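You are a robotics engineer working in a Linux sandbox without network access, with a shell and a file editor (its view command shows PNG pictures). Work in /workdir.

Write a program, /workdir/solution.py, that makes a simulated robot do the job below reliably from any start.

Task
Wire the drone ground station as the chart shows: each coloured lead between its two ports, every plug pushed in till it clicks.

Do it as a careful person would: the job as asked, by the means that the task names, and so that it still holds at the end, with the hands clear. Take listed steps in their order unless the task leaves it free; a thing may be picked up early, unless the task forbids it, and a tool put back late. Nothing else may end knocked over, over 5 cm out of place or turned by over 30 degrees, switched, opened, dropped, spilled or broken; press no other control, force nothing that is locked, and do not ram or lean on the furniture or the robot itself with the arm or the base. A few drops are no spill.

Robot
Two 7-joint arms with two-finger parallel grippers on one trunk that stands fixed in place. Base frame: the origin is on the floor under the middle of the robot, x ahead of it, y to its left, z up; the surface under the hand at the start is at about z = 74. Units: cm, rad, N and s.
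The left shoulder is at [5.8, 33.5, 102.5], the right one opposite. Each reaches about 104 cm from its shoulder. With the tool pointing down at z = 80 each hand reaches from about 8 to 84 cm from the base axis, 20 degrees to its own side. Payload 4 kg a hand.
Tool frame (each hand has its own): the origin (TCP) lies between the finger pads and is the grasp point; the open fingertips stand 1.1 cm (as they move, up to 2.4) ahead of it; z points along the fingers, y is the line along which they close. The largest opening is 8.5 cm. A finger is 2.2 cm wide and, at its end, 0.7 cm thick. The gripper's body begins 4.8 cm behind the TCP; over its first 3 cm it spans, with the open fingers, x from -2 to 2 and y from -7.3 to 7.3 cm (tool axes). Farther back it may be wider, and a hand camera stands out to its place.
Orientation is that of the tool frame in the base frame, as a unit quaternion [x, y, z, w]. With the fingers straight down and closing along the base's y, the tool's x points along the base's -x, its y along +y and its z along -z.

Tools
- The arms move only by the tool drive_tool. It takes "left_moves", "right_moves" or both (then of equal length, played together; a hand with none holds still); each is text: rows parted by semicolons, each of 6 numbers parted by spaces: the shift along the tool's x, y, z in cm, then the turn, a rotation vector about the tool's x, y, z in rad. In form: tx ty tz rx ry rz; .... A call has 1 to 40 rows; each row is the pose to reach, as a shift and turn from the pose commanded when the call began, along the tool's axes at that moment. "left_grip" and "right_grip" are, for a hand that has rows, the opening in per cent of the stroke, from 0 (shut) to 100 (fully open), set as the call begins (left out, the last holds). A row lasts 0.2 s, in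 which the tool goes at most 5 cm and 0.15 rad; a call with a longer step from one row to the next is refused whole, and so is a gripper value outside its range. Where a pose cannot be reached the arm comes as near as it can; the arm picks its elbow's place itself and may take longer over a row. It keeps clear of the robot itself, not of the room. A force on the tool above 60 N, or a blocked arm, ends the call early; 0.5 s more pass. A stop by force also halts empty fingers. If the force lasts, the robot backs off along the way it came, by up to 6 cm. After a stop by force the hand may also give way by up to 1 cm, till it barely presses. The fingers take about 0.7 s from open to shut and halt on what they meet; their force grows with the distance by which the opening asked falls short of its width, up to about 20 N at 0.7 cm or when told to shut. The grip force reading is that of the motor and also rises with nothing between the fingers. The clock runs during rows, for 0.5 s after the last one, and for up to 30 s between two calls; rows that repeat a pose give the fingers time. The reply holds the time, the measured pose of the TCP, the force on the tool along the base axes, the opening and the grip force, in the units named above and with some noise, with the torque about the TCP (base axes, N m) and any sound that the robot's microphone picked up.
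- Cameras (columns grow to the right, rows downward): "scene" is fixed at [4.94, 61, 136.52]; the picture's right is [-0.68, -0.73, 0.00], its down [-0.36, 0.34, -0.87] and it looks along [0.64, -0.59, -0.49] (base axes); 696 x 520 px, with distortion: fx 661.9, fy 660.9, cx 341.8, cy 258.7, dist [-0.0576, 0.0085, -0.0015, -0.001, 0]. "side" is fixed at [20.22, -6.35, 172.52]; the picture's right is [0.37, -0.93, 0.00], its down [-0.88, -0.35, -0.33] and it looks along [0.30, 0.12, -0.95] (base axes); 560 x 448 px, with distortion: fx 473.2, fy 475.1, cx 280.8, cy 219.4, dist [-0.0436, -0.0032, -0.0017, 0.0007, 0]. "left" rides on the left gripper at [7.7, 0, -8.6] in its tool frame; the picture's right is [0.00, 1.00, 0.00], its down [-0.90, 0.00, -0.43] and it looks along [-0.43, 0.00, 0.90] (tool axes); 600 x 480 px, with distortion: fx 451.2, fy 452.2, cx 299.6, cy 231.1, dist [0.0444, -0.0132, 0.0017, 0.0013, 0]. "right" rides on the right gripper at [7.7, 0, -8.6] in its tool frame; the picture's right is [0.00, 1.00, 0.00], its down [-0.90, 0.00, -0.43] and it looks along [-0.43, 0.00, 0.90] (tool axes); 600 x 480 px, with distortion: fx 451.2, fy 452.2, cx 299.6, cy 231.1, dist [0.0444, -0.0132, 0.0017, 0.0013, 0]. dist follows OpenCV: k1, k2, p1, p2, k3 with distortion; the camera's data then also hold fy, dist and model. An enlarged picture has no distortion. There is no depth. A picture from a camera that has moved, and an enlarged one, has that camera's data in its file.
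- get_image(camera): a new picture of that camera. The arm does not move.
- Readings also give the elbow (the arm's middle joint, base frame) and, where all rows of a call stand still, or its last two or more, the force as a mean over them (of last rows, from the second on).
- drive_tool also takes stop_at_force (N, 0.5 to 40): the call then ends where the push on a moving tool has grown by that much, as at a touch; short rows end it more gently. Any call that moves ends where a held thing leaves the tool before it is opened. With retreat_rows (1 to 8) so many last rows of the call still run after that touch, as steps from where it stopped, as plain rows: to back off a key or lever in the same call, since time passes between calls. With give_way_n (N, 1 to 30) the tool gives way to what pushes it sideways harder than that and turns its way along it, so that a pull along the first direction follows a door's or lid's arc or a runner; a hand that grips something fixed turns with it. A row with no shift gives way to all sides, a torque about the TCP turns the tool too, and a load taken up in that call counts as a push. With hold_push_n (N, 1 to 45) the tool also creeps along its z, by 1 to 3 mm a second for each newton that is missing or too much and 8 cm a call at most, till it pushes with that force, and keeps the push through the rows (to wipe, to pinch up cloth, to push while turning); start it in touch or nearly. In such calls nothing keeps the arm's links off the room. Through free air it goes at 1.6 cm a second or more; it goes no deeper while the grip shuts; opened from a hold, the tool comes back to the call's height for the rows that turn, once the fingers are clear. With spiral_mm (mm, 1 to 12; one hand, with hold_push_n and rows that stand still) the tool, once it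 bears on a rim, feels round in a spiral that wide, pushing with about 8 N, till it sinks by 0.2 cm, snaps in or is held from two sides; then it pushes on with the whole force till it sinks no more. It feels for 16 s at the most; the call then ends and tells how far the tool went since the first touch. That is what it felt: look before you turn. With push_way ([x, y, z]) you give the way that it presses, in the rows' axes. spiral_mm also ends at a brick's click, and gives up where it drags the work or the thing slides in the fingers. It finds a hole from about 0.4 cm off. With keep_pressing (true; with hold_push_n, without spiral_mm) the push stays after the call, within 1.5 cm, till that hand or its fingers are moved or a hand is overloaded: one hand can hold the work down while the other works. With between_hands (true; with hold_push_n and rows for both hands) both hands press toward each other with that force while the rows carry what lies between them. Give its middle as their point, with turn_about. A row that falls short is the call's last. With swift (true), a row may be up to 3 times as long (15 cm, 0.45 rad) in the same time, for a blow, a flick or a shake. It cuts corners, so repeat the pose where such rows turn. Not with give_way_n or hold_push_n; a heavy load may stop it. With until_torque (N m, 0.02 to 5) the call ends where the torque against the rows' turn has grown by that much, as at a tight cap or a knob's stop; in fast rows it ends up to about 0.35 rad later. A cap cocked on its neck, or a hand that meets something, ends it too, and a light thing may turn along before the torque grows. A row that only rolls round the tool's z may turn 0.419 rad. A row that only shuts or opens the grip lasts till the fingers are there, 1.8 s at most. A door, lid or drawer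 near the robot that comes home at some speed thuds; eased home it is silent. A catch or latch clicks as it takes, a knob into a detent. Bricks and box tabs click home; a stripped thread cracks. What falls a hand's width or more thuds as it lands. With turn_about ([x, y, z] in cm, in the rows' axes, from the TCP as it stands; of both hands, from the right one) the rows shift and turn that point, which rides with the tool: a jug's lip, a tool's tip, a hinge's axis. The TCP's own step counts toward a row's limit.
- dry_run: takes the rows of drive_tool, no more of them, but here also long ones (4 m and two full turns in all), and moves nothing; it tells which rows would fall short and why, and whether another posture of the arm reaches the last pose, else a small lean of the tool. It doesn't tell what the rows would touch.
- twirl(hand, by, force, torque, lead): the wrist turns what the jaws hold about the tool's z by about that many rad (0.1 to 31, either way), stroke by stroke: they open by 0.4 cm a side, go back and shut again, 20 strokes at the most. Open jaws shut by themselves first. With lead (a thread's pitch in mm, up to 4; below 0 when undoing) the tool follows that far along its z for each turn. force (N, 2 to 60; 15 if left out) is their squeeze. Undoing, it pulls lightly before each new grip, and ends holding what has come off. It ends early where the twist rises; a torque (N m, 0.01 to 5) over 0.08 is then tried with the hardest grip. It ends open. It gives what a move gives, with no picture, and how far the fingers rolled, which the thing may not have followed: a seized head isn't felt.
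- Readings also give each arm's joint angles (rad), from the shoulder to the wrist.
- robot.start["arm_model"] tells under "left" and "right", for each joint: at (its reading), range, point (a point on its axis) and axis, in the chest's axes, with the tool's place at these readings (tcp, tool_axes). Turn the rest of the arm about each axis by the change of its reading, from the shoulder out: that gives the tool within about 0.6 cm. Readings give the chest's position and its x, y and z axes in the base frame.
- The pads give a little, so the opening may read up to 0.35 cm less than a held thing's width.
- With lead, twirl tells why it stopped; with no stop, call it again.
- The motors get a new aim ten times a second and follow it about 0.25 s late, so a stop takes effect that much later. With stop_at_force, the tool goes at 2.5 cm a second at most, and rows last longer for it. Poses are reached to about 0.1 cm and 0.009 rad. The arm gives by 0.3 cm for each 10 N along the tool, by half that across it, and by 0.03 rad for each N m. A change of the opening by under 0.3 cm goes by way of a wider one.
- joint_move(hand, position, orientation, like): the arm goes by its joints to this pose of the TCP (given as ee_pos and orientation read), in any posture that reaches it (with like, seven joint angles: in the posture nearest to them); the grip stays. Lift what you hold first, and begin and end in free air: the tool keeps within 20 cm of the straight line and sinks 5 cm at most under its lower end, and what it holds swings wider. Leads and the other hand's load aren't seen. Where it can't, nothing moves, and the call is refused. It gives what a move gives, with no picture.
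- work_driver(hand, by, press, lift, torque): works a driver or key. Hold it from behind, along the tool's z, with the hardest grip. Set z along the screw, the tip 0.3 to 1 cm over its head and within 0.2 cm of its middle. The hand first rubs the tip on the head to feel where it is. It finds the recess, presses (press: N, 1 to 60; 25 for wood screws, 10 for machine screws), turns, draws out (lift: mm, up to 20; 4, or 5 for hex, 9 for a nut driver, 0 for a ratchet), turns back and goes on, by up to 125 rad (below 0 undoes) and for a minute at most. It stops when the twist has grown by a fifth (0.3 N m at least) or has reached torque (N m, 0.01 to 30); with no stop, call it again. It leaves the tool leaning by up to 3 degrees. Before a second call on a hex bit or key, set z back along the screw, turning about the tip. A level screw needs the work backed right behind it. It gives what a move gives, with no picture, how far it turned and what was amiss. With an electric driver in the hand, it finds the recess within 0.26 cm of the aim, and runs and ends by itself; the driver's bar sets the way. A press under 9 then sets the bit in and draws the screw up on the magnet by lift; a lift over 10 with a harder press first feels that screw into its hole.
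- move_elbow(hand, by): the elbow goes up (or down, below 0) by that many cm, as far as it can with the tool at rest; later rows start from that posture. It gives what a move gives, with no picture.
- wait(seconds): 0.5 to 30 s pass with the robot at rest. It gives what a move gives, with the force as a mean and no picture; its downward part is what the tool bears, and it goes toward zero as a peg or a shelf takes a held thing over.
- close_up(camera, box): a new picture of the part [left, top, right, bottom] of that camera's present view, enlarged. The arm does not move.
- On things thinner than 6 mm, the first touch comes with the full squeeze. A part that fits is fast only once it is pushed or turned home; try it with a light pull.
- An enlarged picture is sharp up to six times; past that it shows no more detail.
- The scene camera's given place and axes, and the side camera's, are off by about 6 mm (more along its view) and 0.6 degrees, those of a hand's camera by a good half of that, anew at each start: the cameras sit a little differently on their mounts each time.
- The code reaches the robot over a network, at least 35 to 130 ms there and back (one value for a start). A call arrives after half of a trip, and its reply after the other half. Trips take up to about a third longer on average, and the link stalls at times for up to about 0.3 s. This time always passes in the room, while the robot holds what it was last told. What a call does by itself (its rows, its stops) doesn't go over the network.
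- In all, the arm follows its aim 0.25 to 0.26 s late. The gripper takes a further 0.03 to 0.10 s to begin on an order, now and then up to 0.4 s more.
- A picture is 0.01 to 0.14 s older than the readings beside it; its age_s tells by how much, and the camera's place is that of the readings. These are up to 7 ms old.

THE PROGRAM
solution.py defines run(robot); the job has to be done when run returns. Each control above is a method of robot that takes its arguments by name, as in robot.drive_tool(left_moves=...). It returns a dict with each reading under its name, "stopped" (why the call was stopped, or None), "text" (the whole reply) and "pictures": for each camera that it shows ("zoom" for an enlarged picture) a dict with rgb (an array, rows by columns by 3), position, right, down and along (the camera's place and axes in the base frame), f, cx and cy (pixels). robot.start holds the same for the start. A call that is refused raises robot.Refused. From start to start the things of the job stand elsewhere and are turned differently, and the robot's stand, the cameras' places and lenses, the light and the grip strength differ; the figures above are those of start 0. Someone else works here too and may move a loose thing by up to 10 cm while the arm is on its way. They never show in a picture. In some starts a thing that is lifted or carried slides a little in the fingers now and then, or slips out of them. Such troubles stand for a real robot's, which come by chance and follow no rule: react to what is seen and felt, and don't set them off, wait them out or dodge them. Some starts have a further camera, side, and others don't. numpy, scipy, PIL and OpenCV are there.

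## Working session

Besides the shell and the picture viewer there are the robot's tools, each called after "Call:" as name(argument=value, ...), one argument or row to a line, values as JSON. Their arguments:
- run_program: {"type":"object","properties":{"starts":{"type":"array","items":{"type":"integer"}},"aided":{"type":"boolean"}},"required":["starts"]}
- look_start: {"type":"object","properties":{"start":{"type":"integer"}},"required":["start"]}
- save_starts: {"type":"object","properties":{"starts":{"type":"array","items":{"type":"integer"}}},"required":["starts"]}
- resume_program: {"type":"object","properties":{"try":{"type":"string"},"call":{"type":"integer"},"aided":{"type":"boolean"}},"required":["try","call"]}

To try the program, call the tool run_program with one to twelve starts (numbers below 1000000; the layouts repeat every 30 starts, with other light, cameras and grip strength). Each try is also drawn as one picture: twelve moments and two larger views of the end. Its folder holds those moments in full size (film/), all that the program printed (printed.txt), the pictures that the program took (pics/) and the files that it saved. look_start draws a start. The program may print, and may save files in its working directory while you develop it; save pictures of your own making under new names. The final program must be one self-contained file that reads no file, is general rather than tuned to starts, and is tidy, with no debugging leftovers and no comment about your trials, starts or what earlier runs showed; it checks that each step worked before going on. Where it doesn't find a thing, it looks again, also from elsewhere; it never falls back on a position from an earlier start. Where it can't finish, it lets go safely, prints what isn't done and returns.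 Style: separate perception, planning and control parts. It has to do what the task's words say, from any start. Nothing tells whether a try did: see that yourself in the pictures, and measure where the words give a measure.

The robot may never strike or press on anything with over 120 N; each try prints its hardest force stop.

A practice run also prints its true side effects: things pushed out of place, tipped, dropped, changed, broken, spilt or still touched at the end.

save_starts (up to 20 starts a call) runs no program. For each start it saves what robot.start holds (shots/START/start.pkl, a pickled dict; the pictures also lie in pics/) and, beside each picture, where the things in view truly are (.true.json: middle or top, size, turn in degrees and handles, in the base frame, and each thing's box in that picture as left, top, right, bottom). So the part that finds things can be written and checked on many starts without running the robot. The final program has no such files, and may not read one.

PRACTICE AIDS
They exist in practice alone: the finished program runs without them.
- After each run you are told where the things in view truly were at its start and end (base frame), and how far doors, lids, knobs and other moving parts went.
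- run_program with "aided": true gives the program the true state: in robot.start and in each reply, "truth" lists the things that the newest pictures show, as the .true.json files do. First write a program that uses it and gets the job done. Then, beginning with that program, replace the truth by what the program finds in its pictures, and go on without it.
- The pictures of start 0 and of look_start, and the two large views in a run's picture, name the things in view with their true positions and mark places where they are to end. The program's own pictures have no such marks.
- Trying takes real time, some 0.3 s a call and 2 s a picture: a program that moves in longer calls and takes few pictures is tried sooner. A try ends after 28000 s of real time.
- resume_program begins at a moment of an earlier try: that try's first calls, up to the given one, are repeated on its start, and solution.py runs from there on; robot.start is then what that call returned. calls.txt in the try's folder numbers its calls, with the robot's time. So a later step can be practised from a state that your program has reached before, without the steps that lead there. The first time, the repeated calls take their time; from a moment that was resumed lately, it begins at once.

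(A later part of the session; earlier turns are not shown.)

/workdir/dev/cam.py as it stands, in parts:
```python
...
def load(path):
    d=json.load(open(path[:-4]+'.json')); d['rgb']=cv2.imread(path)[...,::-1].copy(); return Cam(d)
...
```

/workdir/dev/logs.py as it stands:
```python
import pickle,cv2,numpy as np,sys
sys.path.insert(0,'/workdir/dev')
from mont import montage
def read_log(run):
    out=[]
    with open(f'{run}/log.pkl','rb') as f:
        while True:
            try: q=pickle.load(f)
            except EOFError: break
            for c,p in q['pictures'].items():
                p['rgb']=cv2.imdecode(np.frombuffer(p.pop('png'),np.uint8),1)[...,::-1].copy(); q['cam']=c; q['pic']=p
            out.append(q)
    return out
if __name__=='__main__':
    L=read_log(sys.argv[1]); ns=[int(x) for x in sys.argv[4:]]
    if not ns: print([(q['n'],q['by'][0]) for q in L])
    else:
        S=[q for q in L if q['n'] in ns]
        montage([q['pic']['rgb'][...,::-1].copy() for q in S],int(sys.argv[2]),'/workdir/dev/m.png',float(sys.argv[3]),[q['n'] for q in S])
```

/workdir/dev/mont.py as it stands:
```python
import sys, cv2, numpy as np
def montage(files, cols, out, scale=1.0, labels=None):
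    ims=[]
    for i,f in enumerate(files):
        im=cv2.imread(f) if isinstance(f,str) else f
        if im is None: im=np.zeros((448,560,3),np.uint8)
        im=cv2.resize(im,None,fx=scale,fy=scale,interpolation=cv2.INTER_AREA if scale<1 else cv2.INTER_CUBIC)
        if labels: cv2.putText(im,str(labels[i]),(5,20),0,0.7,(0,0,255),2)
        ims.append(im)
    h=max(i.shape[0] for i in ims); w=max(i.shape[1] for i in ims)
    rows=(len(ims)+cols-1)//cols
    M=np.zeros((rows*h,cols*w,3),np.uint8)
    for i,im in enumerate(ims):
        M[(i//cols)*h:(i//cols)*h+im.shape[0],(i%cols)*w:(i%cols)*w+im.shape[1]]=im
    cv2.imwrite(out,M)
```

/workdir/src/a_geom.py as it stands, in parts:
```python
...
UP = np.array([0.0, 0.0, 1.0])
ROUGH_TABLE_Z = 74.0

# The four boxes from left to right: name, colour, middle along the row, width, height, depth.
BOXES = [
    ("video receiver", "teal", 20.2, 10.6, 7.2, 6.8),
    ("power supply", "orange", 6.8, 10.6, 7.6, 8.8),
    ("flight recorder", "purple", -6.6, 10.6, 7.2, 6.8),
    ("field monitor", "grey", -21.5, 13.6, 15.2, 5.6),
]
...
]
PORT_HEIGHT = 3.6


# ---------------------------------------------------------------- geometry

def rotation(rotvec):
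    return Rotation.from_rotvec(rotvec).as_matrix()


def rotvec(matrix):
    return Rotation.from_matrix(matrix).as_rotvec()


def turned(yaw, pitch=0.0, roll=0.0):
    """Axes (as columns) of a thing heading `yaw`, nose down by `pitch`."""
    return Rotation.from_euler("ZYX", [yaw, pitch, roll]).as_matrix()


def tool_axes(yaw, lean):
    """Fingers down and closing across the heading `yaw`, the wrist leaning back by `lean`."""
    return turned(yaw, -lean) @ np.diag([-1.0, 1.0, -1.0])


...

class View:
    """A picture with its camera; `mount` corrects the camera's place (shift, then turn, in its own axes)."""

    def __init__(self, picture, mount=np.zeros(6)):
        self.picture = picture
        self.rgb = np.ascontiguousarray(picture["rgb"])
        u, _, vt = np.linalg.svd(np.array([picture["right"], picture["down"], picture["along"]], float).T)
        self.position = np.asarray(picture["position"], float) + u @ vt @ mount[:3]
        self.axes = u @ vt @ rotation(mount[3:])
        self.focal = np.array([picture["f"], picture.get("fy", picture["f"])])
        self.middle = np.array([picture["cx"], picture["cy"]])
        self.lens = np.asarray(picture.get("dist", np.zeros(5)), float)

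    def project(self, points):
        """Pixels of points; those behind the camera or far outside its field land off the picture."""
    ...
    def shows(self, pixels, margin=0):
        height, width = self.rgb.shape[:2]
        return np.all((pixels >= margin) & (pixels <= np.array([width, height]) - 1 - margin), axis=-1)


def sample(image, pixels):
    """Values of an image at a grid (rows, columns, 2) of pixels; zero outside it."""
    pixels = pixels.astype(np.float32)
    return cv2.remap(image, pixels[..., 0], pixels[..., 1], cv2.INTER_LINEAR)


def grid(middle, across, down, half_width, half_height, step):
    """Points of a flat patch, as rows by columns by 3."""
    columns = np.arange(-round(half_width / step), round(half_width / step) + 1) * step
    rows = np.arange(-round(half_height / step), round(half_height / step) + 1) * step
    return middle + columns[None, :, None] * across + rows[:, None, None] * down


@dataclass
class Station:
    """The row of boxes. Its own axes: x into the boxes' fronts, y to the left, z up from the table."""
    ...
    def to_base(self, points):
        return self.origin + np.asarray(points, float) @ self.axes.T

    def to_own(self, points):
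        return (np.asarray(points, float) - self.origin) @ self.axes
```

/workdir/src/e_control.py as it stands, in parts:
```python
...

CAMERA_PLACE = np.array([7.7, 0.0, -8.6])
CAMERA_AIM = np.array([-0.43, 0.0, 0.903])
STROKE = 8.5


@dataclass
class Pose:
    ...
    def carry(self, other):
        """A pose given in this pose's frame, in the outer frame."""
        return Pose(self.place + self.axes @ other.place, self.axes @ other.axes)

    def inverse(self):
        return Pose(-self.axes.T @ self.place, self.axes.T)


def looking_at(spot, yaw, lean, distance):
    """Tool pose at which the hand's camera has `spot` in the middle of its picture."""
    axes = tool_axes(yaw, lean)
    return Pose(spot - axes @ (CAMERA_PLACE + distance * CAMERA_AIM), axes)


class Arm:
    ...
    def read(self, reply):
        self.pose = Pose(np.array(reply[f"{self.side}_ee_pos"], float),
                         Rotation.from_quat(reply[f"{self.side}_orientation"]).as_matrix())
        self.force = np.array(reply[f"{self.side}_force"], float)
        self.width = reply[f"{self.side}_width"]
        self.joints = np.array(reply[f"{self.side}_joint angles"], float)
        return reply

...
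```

```bash
cd /workdir; cat > src/c_plugs.py <<'E'

# ---------------------------------------------------------------- perception: leads and plugs

def ramp(values, zero, one):
    return np.clip((values - zero) / (one - zero), 0, 1)


def box_corners(low, high):
    return np.array([[x, y, z] for x in (low[0], high[0]) for y in (low[1], high[1]) for z in (low[2], high[2])], float)


def fingertip(opening):
    """How far the fingertips stand ahead of the TCP at this opening."""
    return np.interp(opening, [0, 1.4, 2.1, 3.4, 6.0, 8.5], [2.4, 2.39, 2.36, 2.28, 1.9, 1.1])


def finger_blocks(opening):
    """The pads and the links of both fingers, as (low, high) corners in the tool frame."""
    tip, half = fingertip(opening), opening / 2
    right = [([-1.1, half, tip - 3.8], [1.1, half + 0.75, tip]),
             ([-0.8, half + 0.7, tip - 3.8], [0.8, half + 1.5, tip - 0.3]),
             ([-2.0, half + 0.3, -5.5], [2.0, half + 2.9, tip - 3.7])]
    return right + [([low[0], -high[1], low[2]], [high[0], -low[1], high[2]]) for low, high in right]


class Sight:
    """A hand camera's view, read for the leads: how much each pixel looks like each lead, and what is hidden."""

    def __init__(self, view, station, opening):
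        self.view, self.station = view, station
        self.tool = tool_pose_of(view)
        self.fingers = self.cover([self.tool.place + box_corners(*block) @ self.tool.axes.T
                                   for block in finger_blocks(opening)])
        self.boxes = self.cover([station.to_base(box_corners([0, y - width / 2, 0], [depth, y + width / 2, height]))
                                 for _, _, y, width, height, depth in BOXES])
        smooth = cv2.GaussianBlur(view.rgb.astype(np.float32), (0, 0), 0.6)
        floor = view.project(grid(station.to_base([-14, 0, 0]), station.left, station.inward, 28, 13, 0.4))
        seen = view.shows(floor) & (sample(self.fingers | self.boxes, floor) == 0)
        table = np.median(sample(smooth, floor)[seen] if seen.sum() > 50 else smooth.reshape(-1, 3), axis=0)
        self.relative = (smooth + 4) / (table + 4)
        red, green, blue = np.moveaxis(np.log(self.relative), -1, 0)
        light, warm, greenish = (red + green + blue) / 3, red - blue, green - (red + blue) / 2
        vivid = ramp(warm, 0.5, 0.9) * ramp(red, -1.3, -0.9)
        self.ink = {
            "red": vivid * ramp(greenish, -0.1, -0.3),
            "yellow": vivid * ramp(greenish, 0.0, 0.15),
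            "white": ramp(light + 1.5 * warm, 0.25, 0.6) * ramp(light, -0.7, -0.4) * ramp(warm, 0.8, 0.55),
            "black": ramp(1.5 * np.minimum(warm, 0.2) - light, 0.4, 0.8) * (1 - vivid),
        }

    def cover(self, solids):
        """Mask of the pixels that these convex solids (each given by its corners) take up."""
        mask = np.zeros(self.view.rgb.shape[:2], np.uint8)
        for corners in solids:
            shares = np.linspace(0, 1, 7)[:, None, None, None]
            points = (shares * corners[:, None] + (1 - shares) * corners[None]).reshape(-1, 3)
            points = points[(points - self.view.position) @ self.view.axes[:, 2] > 1.0]
            if len(points):
                cv2.fillConvexPoly(mask, cv2.convexHull(np.round(self.view.project(points)).astype(np.int32)), 1)
        return mask

E
python3 - <<'E'
s=open('/workdir/src/e_control.py').read()
i=s.index('@dataclass\nclass Pose'); j=s.index('def looking_at')
pose=s[i:j]
s=s[:i]+s[j:]
s=s.replace('''CAMERA_PLACE = np.array([7.7, 0.0, -8.6])
CAMERA_AIM = np.array([-0.43, 0.0, 0.903])
STROKE = 8.5


''','').replace('CAMERA_PLACE + distance * CAMERA_AIM','CAMERA.place + distance * CAMERA.axes[:, 2]')
open('/workdir/src/e_control.py','w').write(s)
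a=open('/workdir/src/a_geom.py').read()
a=a.replace('class View:',pose+'''CAMERA = Pose(np.array([7.683, 0.0, -8.608]), np.array([[0, -0.9028, -0.4301], [1, 0, 0], [0, -0.4301, 0.9028]]))


class View:''')
a=a.replace('''        self.position = np.asarray(picture["position"], float) + u @ vt @ mount[:3]
        self.axes = u @ vt @ rotation(mount[3:])
''','''        self.given = Pose(np.asarray(picture["position"], float), u @ vt)
        self.position = self.given.place + self.given.axes @ mount[:3]
        self.axes = self.given.axes @ rotation(mount[3:])
''').replace('ROUGH_TABLE_Z = 74.0\n','ROUGH_TABLE_Z = 74.0\nSTROKE = 8.5\n')
open('/workdir/src/a_geom.py','w').write(a)
c=open('/workdir/src/c_plugs.py').read()
c=c.replace('tool_pose_of(view)','view.given.carry(CAMERA.inverse())')
open('/workdir/src/c_plugs.py','w').write(c)
E
cat > dev/lib.py <<'E'
import sys,time,pickle,json,os,glob,re
sys.path.insert(0,'/workdir/dev')
from logs import read_log
from mont import montage
for _f in sorted(glob.glob('/workdir/src/[a-e]*.py')): exec(compile(open(_f).read(),_f,'exec'))
def load_run(run):
    """list of records with .sight etc."""
    run=glob.glob(f'/workdir/runs/{run}*')[0]
    o,y,p,m=pickle.load(open(run+'/calib.pkl','rb')); st=Station(o,y,p)
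    W={}; w={'l':8.5,'r':8.5}
    for l in open(run+'/trace.txt'):
        g=re.match(r'(\d+) \[\d+\] \S+ \w+ (\w) .* w (\S+) j',l)
        if g: w[g[2]]=float(g[3])
        W[int(l.split()[0])]=dict(w)
    L=read_log(run)
    for q in L:
        side=q['cam'] if q['cam']!='zoom' else min(('left','right'),key=lambda s:np.linalg.norm([x for x in L if x['cam']==s and x['n']<q['n']][-1]['pic']['position']-q['pic']['position']))
        q['side']=side
        if side in m: q['view']=View(q['pic'],m[side]); q['w']=W[q['n']][side[0]]
    return st,{q['n']:q for q in L}
def truth_plugs(q):
    out=[]
    for t in q.get('truth',[]):
        if t['name'].endswith(' plug'):
            c=t['name'].split()[0]; A=turned(np.radians(t['yaw']+90),np.radians(90-t['tilt']))
            out.append((c,Pose(np.array(t['centre'])-A[:,0]*(0.25 if c=='yellow' else 0),A)))
    return out
def inkpic(s):
    im=np.full(s.view.rgb.shape,(150,110,70),np.float32)
    for k,c in (('black',(0,0,0)),('white',(255,255,255)),('red',(0,0,255)),('yellow',(0,255,255))):
        m=s.ink[k][...,None]; im=im*(1-m)+m*np.array(c)
    im=im.astype(np.uint8)
    for m,c in ((s.fingers,(0,255,0)),(s.boxes,(255,0,255))): cv2.drawContours(im,cv2.findContours(m,cv2.RETR_LIST,cv2.CHAIN_APPROX_NONE)[0],-1,c,1)
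    return im
E
python3 -c "
exec(open('dev/lib.py').read())
st,L=load_run('007')
ims=[]
for n in (31,46,50,52,147,153):
    q=L[n]; s=Sight(q['view'],st,q['w']); ims.append(inkpic(s))
for n in (50,52):
    q=L[n]; s=Sight(q['view'],st,q['w']); im=(255*(q['view'].rgb[...,::-1]/255.)**0.5).astype(np.uint8).copy(); cv2.drawContours(im,cv2.findContours(s.fingers,cv2.RETR_LIST,cv2.CHAIN_APPROX_NONE)[0],-1,(0,255,0),1); ims.append(im)
montage(ims,4,'dev/m.png',0.8)
"
```

```text
(no output)
```

View /workdir/dev/m.png

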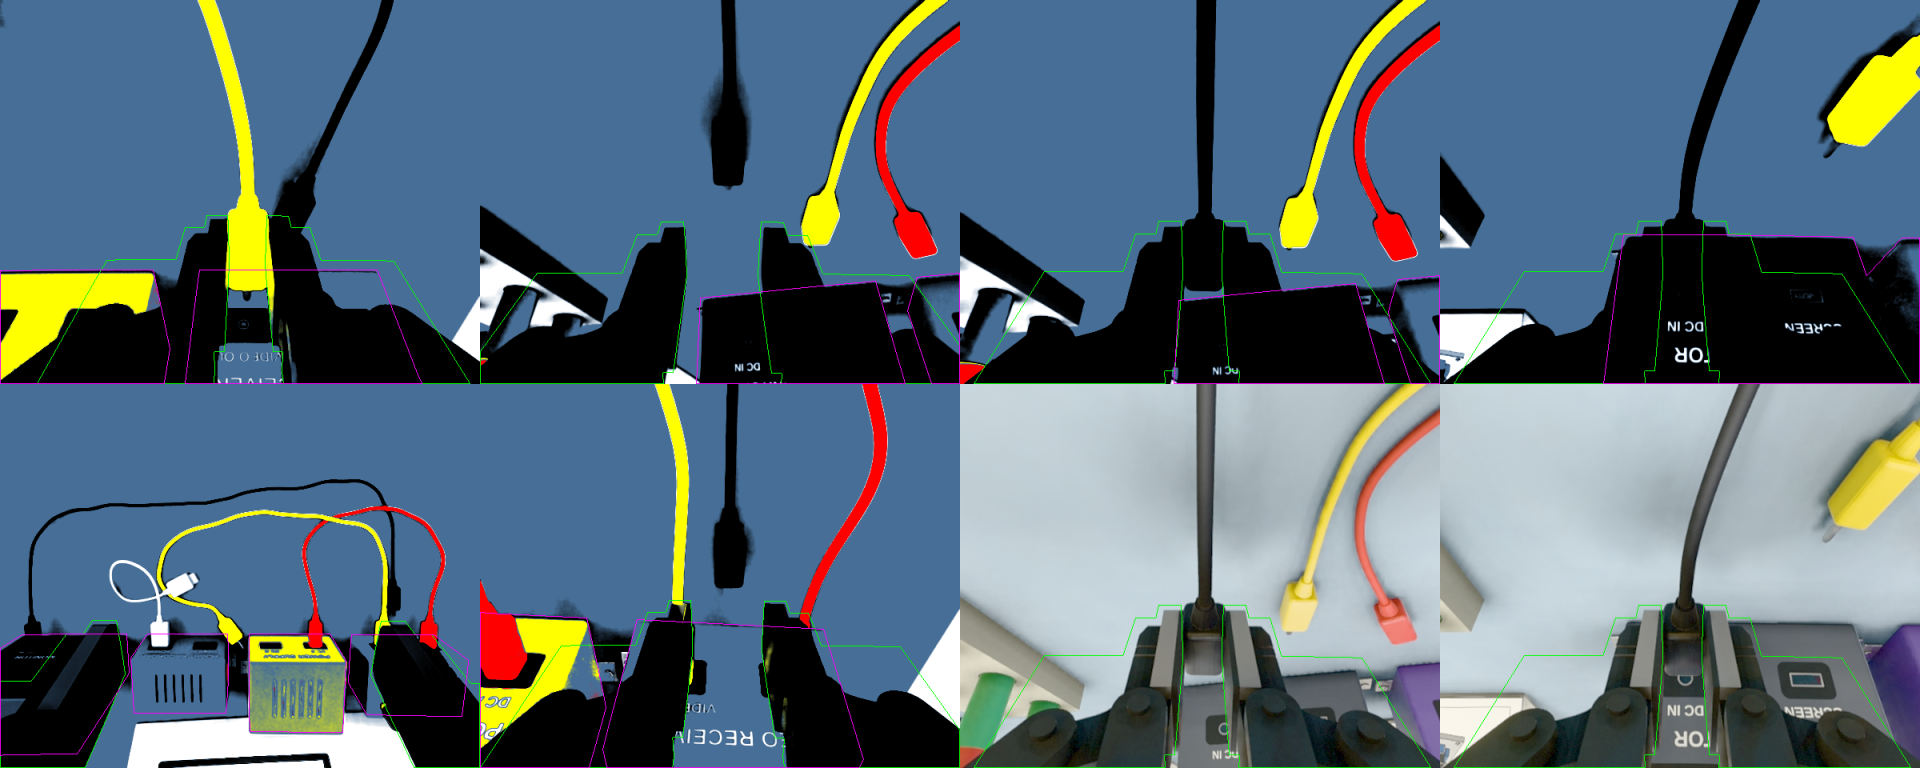

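```bash
cd /workdir; python3 - <<'E'
c=open('src/c_plugs.py').read()
c=c.replace('''([-2.0, half + 0.3, -5.5], [2.0, half + 2.9, tip - 3.7])]''','''([-2.0, half + 0.3, -5.5], [2.0, half + 2.9, tip - 4.3])]''')
i=c.index('        self.relative = '); j=c.index('    def cover')
c=c[:i]+'''        relative = (smooth + 4) / (table + 4)
        red, green, blue = np.moveaxis(np.log(relative), -1, 0)
        light, warm = (red + green + blue) / 3, red - blue
        hue = (green - blue) / np.maximum(warm, 0.1)
        vivid = ramp(warm, 0.5, 0.9) * ramp(red, -1.3, -0.9)
        self.ink = {
            "red": vivid * ramp(hue, 0.42, 0.3),
            "yellow": vivid * ramp(hue, 0.6, 0.68),
            "white": ramp(light + 1.5 * warm, 0.25, 0.6) * ramp(light, -0.7, -0.4) * ramp(warm, 0.8, 0.55),
            "black": ramp(1.5 * np.minimum(warm, 0.2) - light, 0.4, 0.9) * (1 - vivid),
        }
        self.tone = {colour: relative @ np.float32(kind.tone) for colour, kind in LEADS.items()}

'''+c[j:]
c+='''
    def under_others(self, colour):
        """How much each pixel shows a bright lead of another colour, which may lie over this one."""
        return np.max([self.ink[other] for other in ("red", "yellow", "white") if other != colour], axis=0)


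EDGES = [(axis, one, two) for axis in range(3) for one in (-1, 1) for two in (-1, 1)]


def outline(kind, eyes, count):
    """The outline of a plug's body as seen from each of `eyes`, all in the plug's own frame.

    Returns points and outward normals (eyes, points, 3), and weights that are zero where a point
    is not on the outline or where the pin or the cable stands behind it.
    """
    core = kind.half - ROUNDING
    points, normals, weights = [], [], []
    for axis, one, two in EDGES:
        first, second = (axis + 1) % 3, (axis + 2) % 3
        along, outward = np.eye(3)[axis], one * np.eye(3)[first] + two * np.eye(3)[second]
        line = outward * core + np.linspace(-0.85, 0.85, count)[:, None] * core[axis] * along
        normal = np.cross(along, outward * core - eyes)
        normal *= np.sign(normal @ outward)[:, None] / (np.linalg.norm(normal, axis=1, keepdims=True) + 1e-9)
        shown = (one * eyes[:, first] > core[first]) != (two * eyes[:, second] > core[second])
        toward = eyes / np.linalg.norm(eyes, axis=1, keepdims=True)
        length = core[axis] * np.sqrt(np.maximum(1 - toward[:, axis] ** 2, 0))
        points.append(line + ROUNDING * normal[:, None])
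        normals.append(np.repeat(normal[:, None], count, 1))
        weights.append(np.repeat((shown * length)[:, None], count, 1))
    points, normals, weights = (np.concatenate(part, 1) for part in (points, normals, weights))
    rays = points + 0.15 * normals - eyes[:, None]
    rays /= np.linalg.norm(rays, axis=2, keepdims=True)
    stubs = [([-BODY_HALF - back, 0, 0], 0.48) for back in (0.3, 0.8, 1.3, 1.9)]
    stubs += [([BODY_HALF + share * kind.pin, side * max(kind.half[1] - 0.6, 0), 0], 0.3)
              for share in (0.4, 0.8) for side in (-1, 0, 1)]
    for middle, radius in stubs:
        offset = np.array(middle) - eyes
        weights = weights * ((offset ** 2).sum(1)[:, None] - np.einsum("epk,ek->ep", rays, offset) ** 2 > radius ** 2)
    return points, normals, weights


def plug_scores(sight, colour, places, axes, hidden):
    """For many poses, how well the picture shows a plug of this colour there: about 1 if it does."""
    view, ink = sight.view, sight.ink[colour]
    points, normals, weights = outline(LEADS[colour], np.einsum("ekj,ek->ej", axes, view.position - places), 5)

    def read(local):
        pixels = view.project(places[:, None] + np.broadcast_to(local, (len(places),) + local.shape[-2:]) @ axes.mT)
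        return sample(ink, pixels), (1 - sample(hidden, pixels)) * view.shows(pixels)

    def mean(values, seen, doubt):
        return (values * seen).sum(1) / (seen.sum(1) + doubt)

    (inner, inner_seen), (outer, outer_seen) = read(points - 0.2 * normals), read(points + 0.25 * normals)
    if colour != "black":
        outer_seen = np.maximum(outer_seen, 1 - outer)
    edge = mean(inner - outer, weights * inner_seen * outer_seen, 1.5)
    body = mean(*read(grid(np.zeros(3), *np.eye(3)[:2], 1.0, 0.4, 0.4).reshape(-1, 3)), 1.0)
    tail = np.array([[BODY_HALF + back, 0, 0] for back in (0.9, 1.3, 1.7, 2.1)])
    return 0.55 * edge + 0.3 * body + 0.15 * (mean(*read(-tail), 0.5) - mean(*read(tail + [0.6, 0, 0]), 0.5))


def fit_plug(sight, colour, guess, spread, hidden, usual=None):
    """The pose near `guess` whose outline lies on the picture's edges.

    `spread` tells how far it may differ from `usual`: shifts along, then turns about, its own axes.
    """
    view, usual = sight.view, usual or guess
    scale = view.focal[0] / np.linalg.norm(guess.place - view.position)

    def pose_at(values):
        return usual.carry(Pose(values[:3] * spread[:3], rotation(values[3:] * spread[3:])))

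    start = usual.inverse().carry(guess)
    values = np.r_[start.place, rotvec(start.axes)] / spread
    for reach in (0.45, 0.25, 0.12):
        pose = pose_at(values)
        points, normals, weights = (part[0] for part in outline(
            LEADS[colour], ((view.position - pose.place) @ pose.axes)[None], 10))
        points, normals, weights = points[weights > 0], normals[weights > 0], weights[weights > 0]
        pixels = view.project(pose.place + points @ pose.axes.T)
        ways = view.project(pose.place + (points + 0.1 * normals) @ pose.axes.T) - pixels
        ways /= np.linalg.norm(ways, axis=1, keepdims=True)
        offsets = np.arange(-np.ceil(reach * scale) - 4, np.ceil(reach * scale) + 4.1, 0.5)
        probes = pixels[:, None] + offsets[:, None] * ways[:, None]
        tone, ink = sample(sight.tone[colour], probes), sample(sight.ink[colour], probes)
        seen = (1 - sample(hidden, probes)) * view.shows(probes)
        drop = (tone[:, 3:-7] + tone[:, 4:-6] - tone[:, 6:-4] - tone[:, 7:-3]) / 2
        gate = ink[:, :-10] * seen[:, :-10] * (seen[:, 10:] if colour == "black" else 1.05 - ink[:, 10:])
        best = np.argmax(drop * gate, axis=1)
        rows = np.arange(len(best))
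        near = np.abs(np.arange(drop.shape[1]) - best[:, None]) <= 4
        heft = np.maximum(drop - 0.5 * drop[rows, best][:, None], 0) * near + 1e-9
        found = pixels + ways * ((heft * offsets[5:-5]).sum(1) / heft.sum(1))[:, None]
        trust = np.sqrt(weights * ramp((drop * gate)[rows, best], 0.04, 0.15)) / 2.0

        def residuals(trial):
            moved = pose_at(trial)
            misses = ((view.project(moved.place + points @ moved.axes.T) - found) * ways).sum(1)
            return np.r_[trust * misses / (1 + (misses / (0.3 * reach * scale + 0.5)) ** 2) ** 0.25 / 0.3, trial]

        values = least_squares(residuals, values, max_nfev=12).x
    return pose_at(values)


@dataclass
class Plug:
    colour: str
    pose: Pose
    score: float

    @property
    def heading(self):
        return np.arctan2(self.pose.axes[1, 0], self.pose.axes[0, 0])


def seated_pose(station, port, gap=0.0):
    """Pose of a plug whose body stands `gap` before the front of its port."""
    return Pose(station.ports[port] - (BODY_HALF + gap) * station.inward, station.axes)


def body_corners(colour, pose, margin=0.0):
    half = LEADS[colour].half + margin
    return pose.place + box_corners(-half - [0.8, 0, 0], half) @ pose.axes.T


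def find_loose_plugs(sight, colour, seated):
    """The plugs of one colour that lie on the table, the clearest first. `seated` maps ports to colours."""
    station, view, kind = sight.station, sight.view, LEADS[colour]
    plugged = sight.cover([body_corners(other, seated_pose(station, port), 0.15) for port, other in seated.items()])
    unseen = (sight.fingers | sight.boxes | plugged).astype(np.float32)
    hidden = np.maximum(unseen, sight.under_others(colour))
    floor = grid(station.to_base([-15, 0, kind.half[2]]), station.left, station.inward, 40, 19, 0.1)
    pixels = view.project(floor)
    ink = sample(sight.ink[colour] * (1 - unseen), pixels)
    mass = cv2.GaussianBlur(ink, (0, 0), 5.5) / np.maximum(1 - 0.7 * cv2.GaussianBlur(sample(hidden, pixels), (0, 0), 5.5), 0.6)
    wide = cv2.GaussianBlur(ink, (0, 0), 20)
    tops = np.argwhere((mass == ndimage.maximum_filter(mass, 15)) & (mass > 0.45) & (mass - wide > 0.22))
    plugs = []
    for row, column in sorted(tops, key=lambda top: (wide - mass)[tuple(top)])[:8]:
        if any(np.linalg.norm(floor[row, column] - plug.pose.place) < 1.5 for plug in plugs):
            continue
        spots = grid(floor[row, column], station.left, station.inward, 0.9, 0.9, 0.3).reshape(-1, 3)
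        turns = np.array([turned(yaw) for yaw in np.linspace(-np.pi, np.pi, 24, endpoint=False)])
        places, axes = np.repeat(spots, len(turns), 0), np.tile(turns, (len(spots), 1, 1))
        best = np.argmax(plug_scores(sight, colour, places, axes, hidden))
        pose = Pose(places[best], axes[best])
        for _ in range(2):
            pose = fit_plug(sight, colour, pose, LYING, hidden)
        score = plug_scores(sight, colour, pose.place[None], pose.axes[None], hidden)[0]
        if score > 0.5 and all(np.linalg.norm(pose.place - plug.pose.place) > 1.2 for plug in plugs):
            plugs.append(Plug(colour, pose, score))
    return sorted(plugs, key=lambda plug: -plug.score)


LYING = np.array([1.0, 1.0, 0.005, 0.002, 0.002, 0.5])
HELD = np.array([0.2, 0.02, 0.4, 0.01, 0.3, 0.01])


def find_held_plug(sight, colour, usual):
    """The plug between the fingers, with its pose in the tool frame; `usual` is where it was last known to be."""
    hidden = sight.under_others(colour)
    if colour == "black":
        hidden = np.maximum(hidden, sight.fingers | sight.boxes)
    usual = sight.tool.carry(usual)
    shifts = grid(np.zeros(3), usual.axes[:, 0], usual.axes[:, 2], 0.6, 1.0, 0.2).reshape(-1, 3)
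    pitches = np.arange(-1.2, 0.61, 0.1)
    turns = np.array([usual.axes @ turned(0, pitch) for pitch in pitches])
    places, axes = np.repeat(usual.place + shifts, len(turns), 0), np.tile(turns, (len(shifts), 1, 1))
    unusual = np.linalg.norm((places - usual.place) @ usual.axes * [2, 1, 1], axis=1) + np.abs(np.tile(pitches, len(shifts)))
    best = np.argmax(plug_scores(sight, colour, places, axes, hidden) - 0.03 * unusual)
    pose = fit_plug(sight, colour, Pose(places[best], axes[best]), HELD, hidden, usual)
    score = plug_scores(sight, colour, pose.place[None], pose.axes[None], hidden)[0]
    return Plug(colour, sight.tool.inverse().carry(pose), score)

'''
open('src/c_plugs.py','w').write(c)
a=open('src/a_geom.py').read()
a=a.replace('''PORT_HEIGHT = 3.6
''','''PORT_HEIGHT = 3.6


@dataclass
class PlugKind:
    """A lead's plugs. A plug's frame lies in the middle of its body: x toward the pin, z up as it lies."""
    socket: str
    half: np.ndarray
    pin: float
    tone: tuple


BODY_HALF, ROUNDING = 1.4, 0.15
LEADS = {
    "red": PlugKind("dc", np.array([BODY_HALF, 0.7, 0.7]), 1.0, (1, -1, 0)),
    "black": PlugKind("dc", np.array([BODY_HALF, 0.7, 0.7]), 1.0, (0, -0.5, -0.5)),
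    "yellow": PlugKind("video", np.array([BODY_HALF, 0.7, 0.7]), 1.5, (0.5, 0.5, -1)),
    "white": PlugKind("screen", np.array([BODY_HALF, 1.05, 0.6]), 1.0, (2, 0, -1)),
}
''')
open('src/a_geom.py','w').write(a)
E
cat > dev/t3.py <<'E'
exec(open('dev/lib.py').read())
st,L=load_run('007')
for n,q in L.items():
    if n<22: continue
    s=Sight(q['view'],st,q['w']); T=truth_plugs(q); t0=time.time()
    seated={k:c for c,p in T for k in range(8) if np.linalg.norm(seated_pose(st,k).place-p.place)<0.5}
    if q['w']>2.3:
        o=[]
        for c in LEADS:
            F=find_loose_plugs(s,c,seated)
            for f in F:
                tp=min([p for cc,p in T if cc==c],key=lambda p:np.linalg.norm(p.place-f.pose.place),default=None)
                if tp is None or np.linalg.norm(tp.place-f.pose.place)>2: o.append(f'FALSE {c} {f.score:.2f} {st.to_own(f.pose.place).round()}'); continue
                d=tp.inverse().carry(f.pose); o.append(f'{c[0]} {f.score:.2f} {d.place[0]:.2f} {d.place[1]:.2f} {np.degrees(rotvec(d.axes)[2]):.0f}')
        print(n,len(T)-len(seated),' | '.join(o),f'{time.time()-t0:.1f}s')
    elif q['w']>1:
        c,tp=min(T,key=lambda x:np.linalg.norm(x[1].place-s.tool.place))
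        lean=0.45 if n in(50,52,55) else 0.2
        A=tool_axes(0,lean); usual=Pose(np.array([0,0,2.38])+A.T@[0.15,0,LEADS[c].half[2]-0.12-1.1*np.sin(lean)],A.T)
        f=find_held_plug(s,c,usual); d=tp.inverse().carry(s.tool.carry(f.pose)); u=usual.inverse().carry(f.pose)
        print(n,'   held',c,f'{f.score:.2f}','err',d.place.round(2),np.degrees(rotvec(d.axes)).round(),'slip',u.place.round(2),np.degrees(rotvec(u.axes))[1].round(),f'{time.time()-t0:.1f}s')
E
python3 dev/t3.py
```

```text
22 8 r 0.91 -0.12 -0.02 -2 | r 0.90 -0.08 -0.10 1 | b 0.88 -0.04 -0.10 -1 | FALSE black 0.59 [3. 1. 1.] | b 0.56 0.02 -0.11 1 | FALSE black 0.51 [ 2. 14.  1.] | y 0.92 -0.02 -0.02 -0 | y 0.86 0.06 -0.18 1 | w 0.91 -0.04 -0.09 -0 | w 0.88 0.02 -0.08 -1 0.7s
25 8 b 0.90 -0.09 -0.02 0 | y 0.92 -0.01 0.06 0 | w 0.68 0.24 -0.47 0 0.4s
29    held yellow 0.84 err [-0.43  0.01  0.55] [ -0. -78.   1.] slip [-0.59  0.03  0.58] -78.0 0.0s
31    held yellow 0.91 err [-0.49  0.05  0.28] [  0. -95.   1.] slip [-0.62  0.03  0.36] -95.0 0.0s
34    held yellow 0.82 err [-0.53  0.06  0.64] [ -0. -71.   1.] slip [-0.65  0.03  0.67] -71.0 0.0s
40 7 b 0.87 -0.10 -0.04 1 | FALSE black 0.58 [ 1. 13.  1.] 0.2s
43 7 r 0.92 0.00 -0.06 0 | r 0.91 -0.00 0.02 -0 | b 0.86 -0.03 -0.06 -1 | b 0.74 0.04 -0.01 -1 | FALSE black 0.51 [2. 1. 1.] | y 0.92 0.01 -0.07 0 | w 0.92 0.08 -0.06 -1 | w 0.91 0.05 -0.07 1 0.7s
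46 7 r 0.89 0.04 0.04 -1 | b 0.90 0.03 0.05 0 | FALSE black 0.75 [-14. -36.   1.] | FALSE black 0.58 [ -9. -36.   1.] | y 0.91 -0.00 0.03 0 | FALSE white 0.61 [ -9. -40.   1.] 0.6s
50    held black 0.65 err [-0.1  -0.08  0.01] [-0. -2.  0.] slip [ 0.01 -0.    0.04] -2.0 0.0s
52    held black 0.15 err [-0.09 -0.02 -0.55] [-0. 35. -0.] slip [-0.04  0.02 -0.52] 35.0 0.1s
55    held black 0.13 err [-0.08 -0.02 -0.04] [-0.  0. -0.] slip [ 0.  0. -0.] -0.0 0.0s
61 6 FALSE black 0.63 [ -3. -36.   1.] 0.2s
64 6 r 0.90 -0.01 0.04 -1 | r 0.89 -0.06 -0.10 1 | b 0.85 -0.03 -0.10 -1 | FALSE black 0.57 [3. 1. 1.] | y 0.87 0.01 -0.15 0 | w 0.92 -0.01 -0.08 -0 | w 0.88 0.06 -0.06 -2 0.7s
67 6 r 0.86 -0.02 0.08 -0 | FALSE black 0.58 [ 2. 14.  1.] | w 0.84 0.06 -0.00 -0 0.4s
71    held red 0.70 err [-0.53  0.1   1.01] [-2. 40. -1.] slip [-0.21  0.04  1.  ] 40.0 0.0s
73    held red 0.85 err [-0.5   0.09  0.44] [-1.  8. -1.] slip [-0.13  0.03  0.38] 6.0 0.0s
76    held red 0.84 err [-0.31  0.    0.5 ] [-1. 15.  0.] slip [-0.03  0.03  0.45] 14.0 0.1s
82 5 b 0.80 -0.02 0.05 -2 | FALSE white 0.69 [-5. 33.  1.] 0.4s
85 5 r 0.91 0.10 -0.02 -1 | b 0.86 -0.00 -0.04 -0 | y 0.92 0.04 -0.01 -1 | w 0.92 0.07 -0.10 -1 | w 0.92 0.05 0.01 -0 0.8s
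88 5 FALSE black 0.59 [ -5. -36.   1.] | y 0.91 0.02 0.08 -0 0.3s
92    held yellow 0.45 err [ 1.29 -0.1   1.31] [-0. 27. -3.] slip [0.18 0.05 0.68] 4.0 0.0s
94    held yellow 0.92 err [-0.11  0.07  0.51] [ -1. -38.  -3.] slip [-0.79  0.08 -0.62] -62.0 0.0s
97    held yellow 0.90 err [-0.18  0.11  0.48] [ -4. -40.  -2.] slip [-0.81  0.07 -0.61] -63.0 0.0s
103 5  0.1s
106 5 r 0.91 0.02 -0.04 0 | b 0.86 -0.05 -0.11 0 | y 0.91 -0.09 -0.23 8 | w 0.91 0.04 -0.13 0 | w 0.84 0.01 -0.06 -2 0.7s
109 5 r 0.91 -0.13 0.02 0 | FALSE black 0.67 [ -8. -32.   1.] | FALSE black 0.52 [ 5. -1.  1.] | y 0.80 0.64 -0.87 -4 | w 0.86 -0.04 -0.02 -0 0.8s
113    held red 0.82 err [-0.72  0.1   0.48] [ -0. -99.  -0.] slip [-0.46  0.01 -0.08] -100.0 0.0s
115    held red 0.62 err [-0.42  0.05  0.95] [ 1. 31. -1.] slip [-0.16  0.    0.4 ] 31.0 0.0s
118    held red 0.51 err [-0.57  0.08  0.96] [ 1. 63. -0.] slip [-0.33  0.01  0.42] 62.0 0.0s
124 4 b 0.70 -0.02 0.02 -4 | y 0.85 -0.07 -0.37 -12 | w 0.79 0.00 -0.00 -180 0.4s
127 4 b 0.86 0.00 -0.07 -1 | y 0.91 0.05 -0.26 -3 | w 0.92 0.08 -0.13 0 | w 0.91 0.05 -0.04 -1 0.5s
129 4 FALSE black 0.53 [0. 0. 1.] | w 0.81 0.37 -0.01 -0 | w 0.69 -0.05 0.04 1 0.6s
133    held white 0.06 err [1.59 0.01 0.54] [-0. 39. -0.] slip [1.54 0.   0.51] 40.0 0.0s
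135    held white 0.58 err [ 0.17  0.01 -0.21] [-0. -5. -0.] slip [ 0.06  0.01 -0.19] -4.0 0.0s
138    held white 0.57 err [ 0.13 -0.01 -0.17] [-0. -5. -0.] slip [ 0.04  0.01 -0.18] -4.0 0.0s
144 3 FALSE black 0.52 [  3. -14.   1.] | y 0.65 0.38 -0.04 178 | w 0.90 -0.06 -0.00 1 0.3s
147 3 b 0.86 0.00 -0.04 -1 | FALSE black 0.52 [  2. -14.   1.] | y 0.89 -0.09 -0.21 -9 | w 0.91 -0.16 -0.02 0 0.5s
150 3 b 0.87 -0.06 -0.15 -1 | FALSE black 0.55 [ -3. -36.   1.] | FALSE black 0.54 [  2. -14.   1.] | y 0.76 -0.09 -0.16 -4 | w 0.91 -0.17 0.05 0 0.6s
153 3 b 0.87 -0.02 0.07 -1 | FALSE white 0.57 [ 2. 33.  1.] 0.4s
168 3 y 0.90 -0.13 -0.21 -10 0.3s
171 3 b 0.84 0.01 -0.03 -1 | y 0.88 0.00 -0.27 -9 | w 0.91 -0.16 -0.07 -0 0.5s
```

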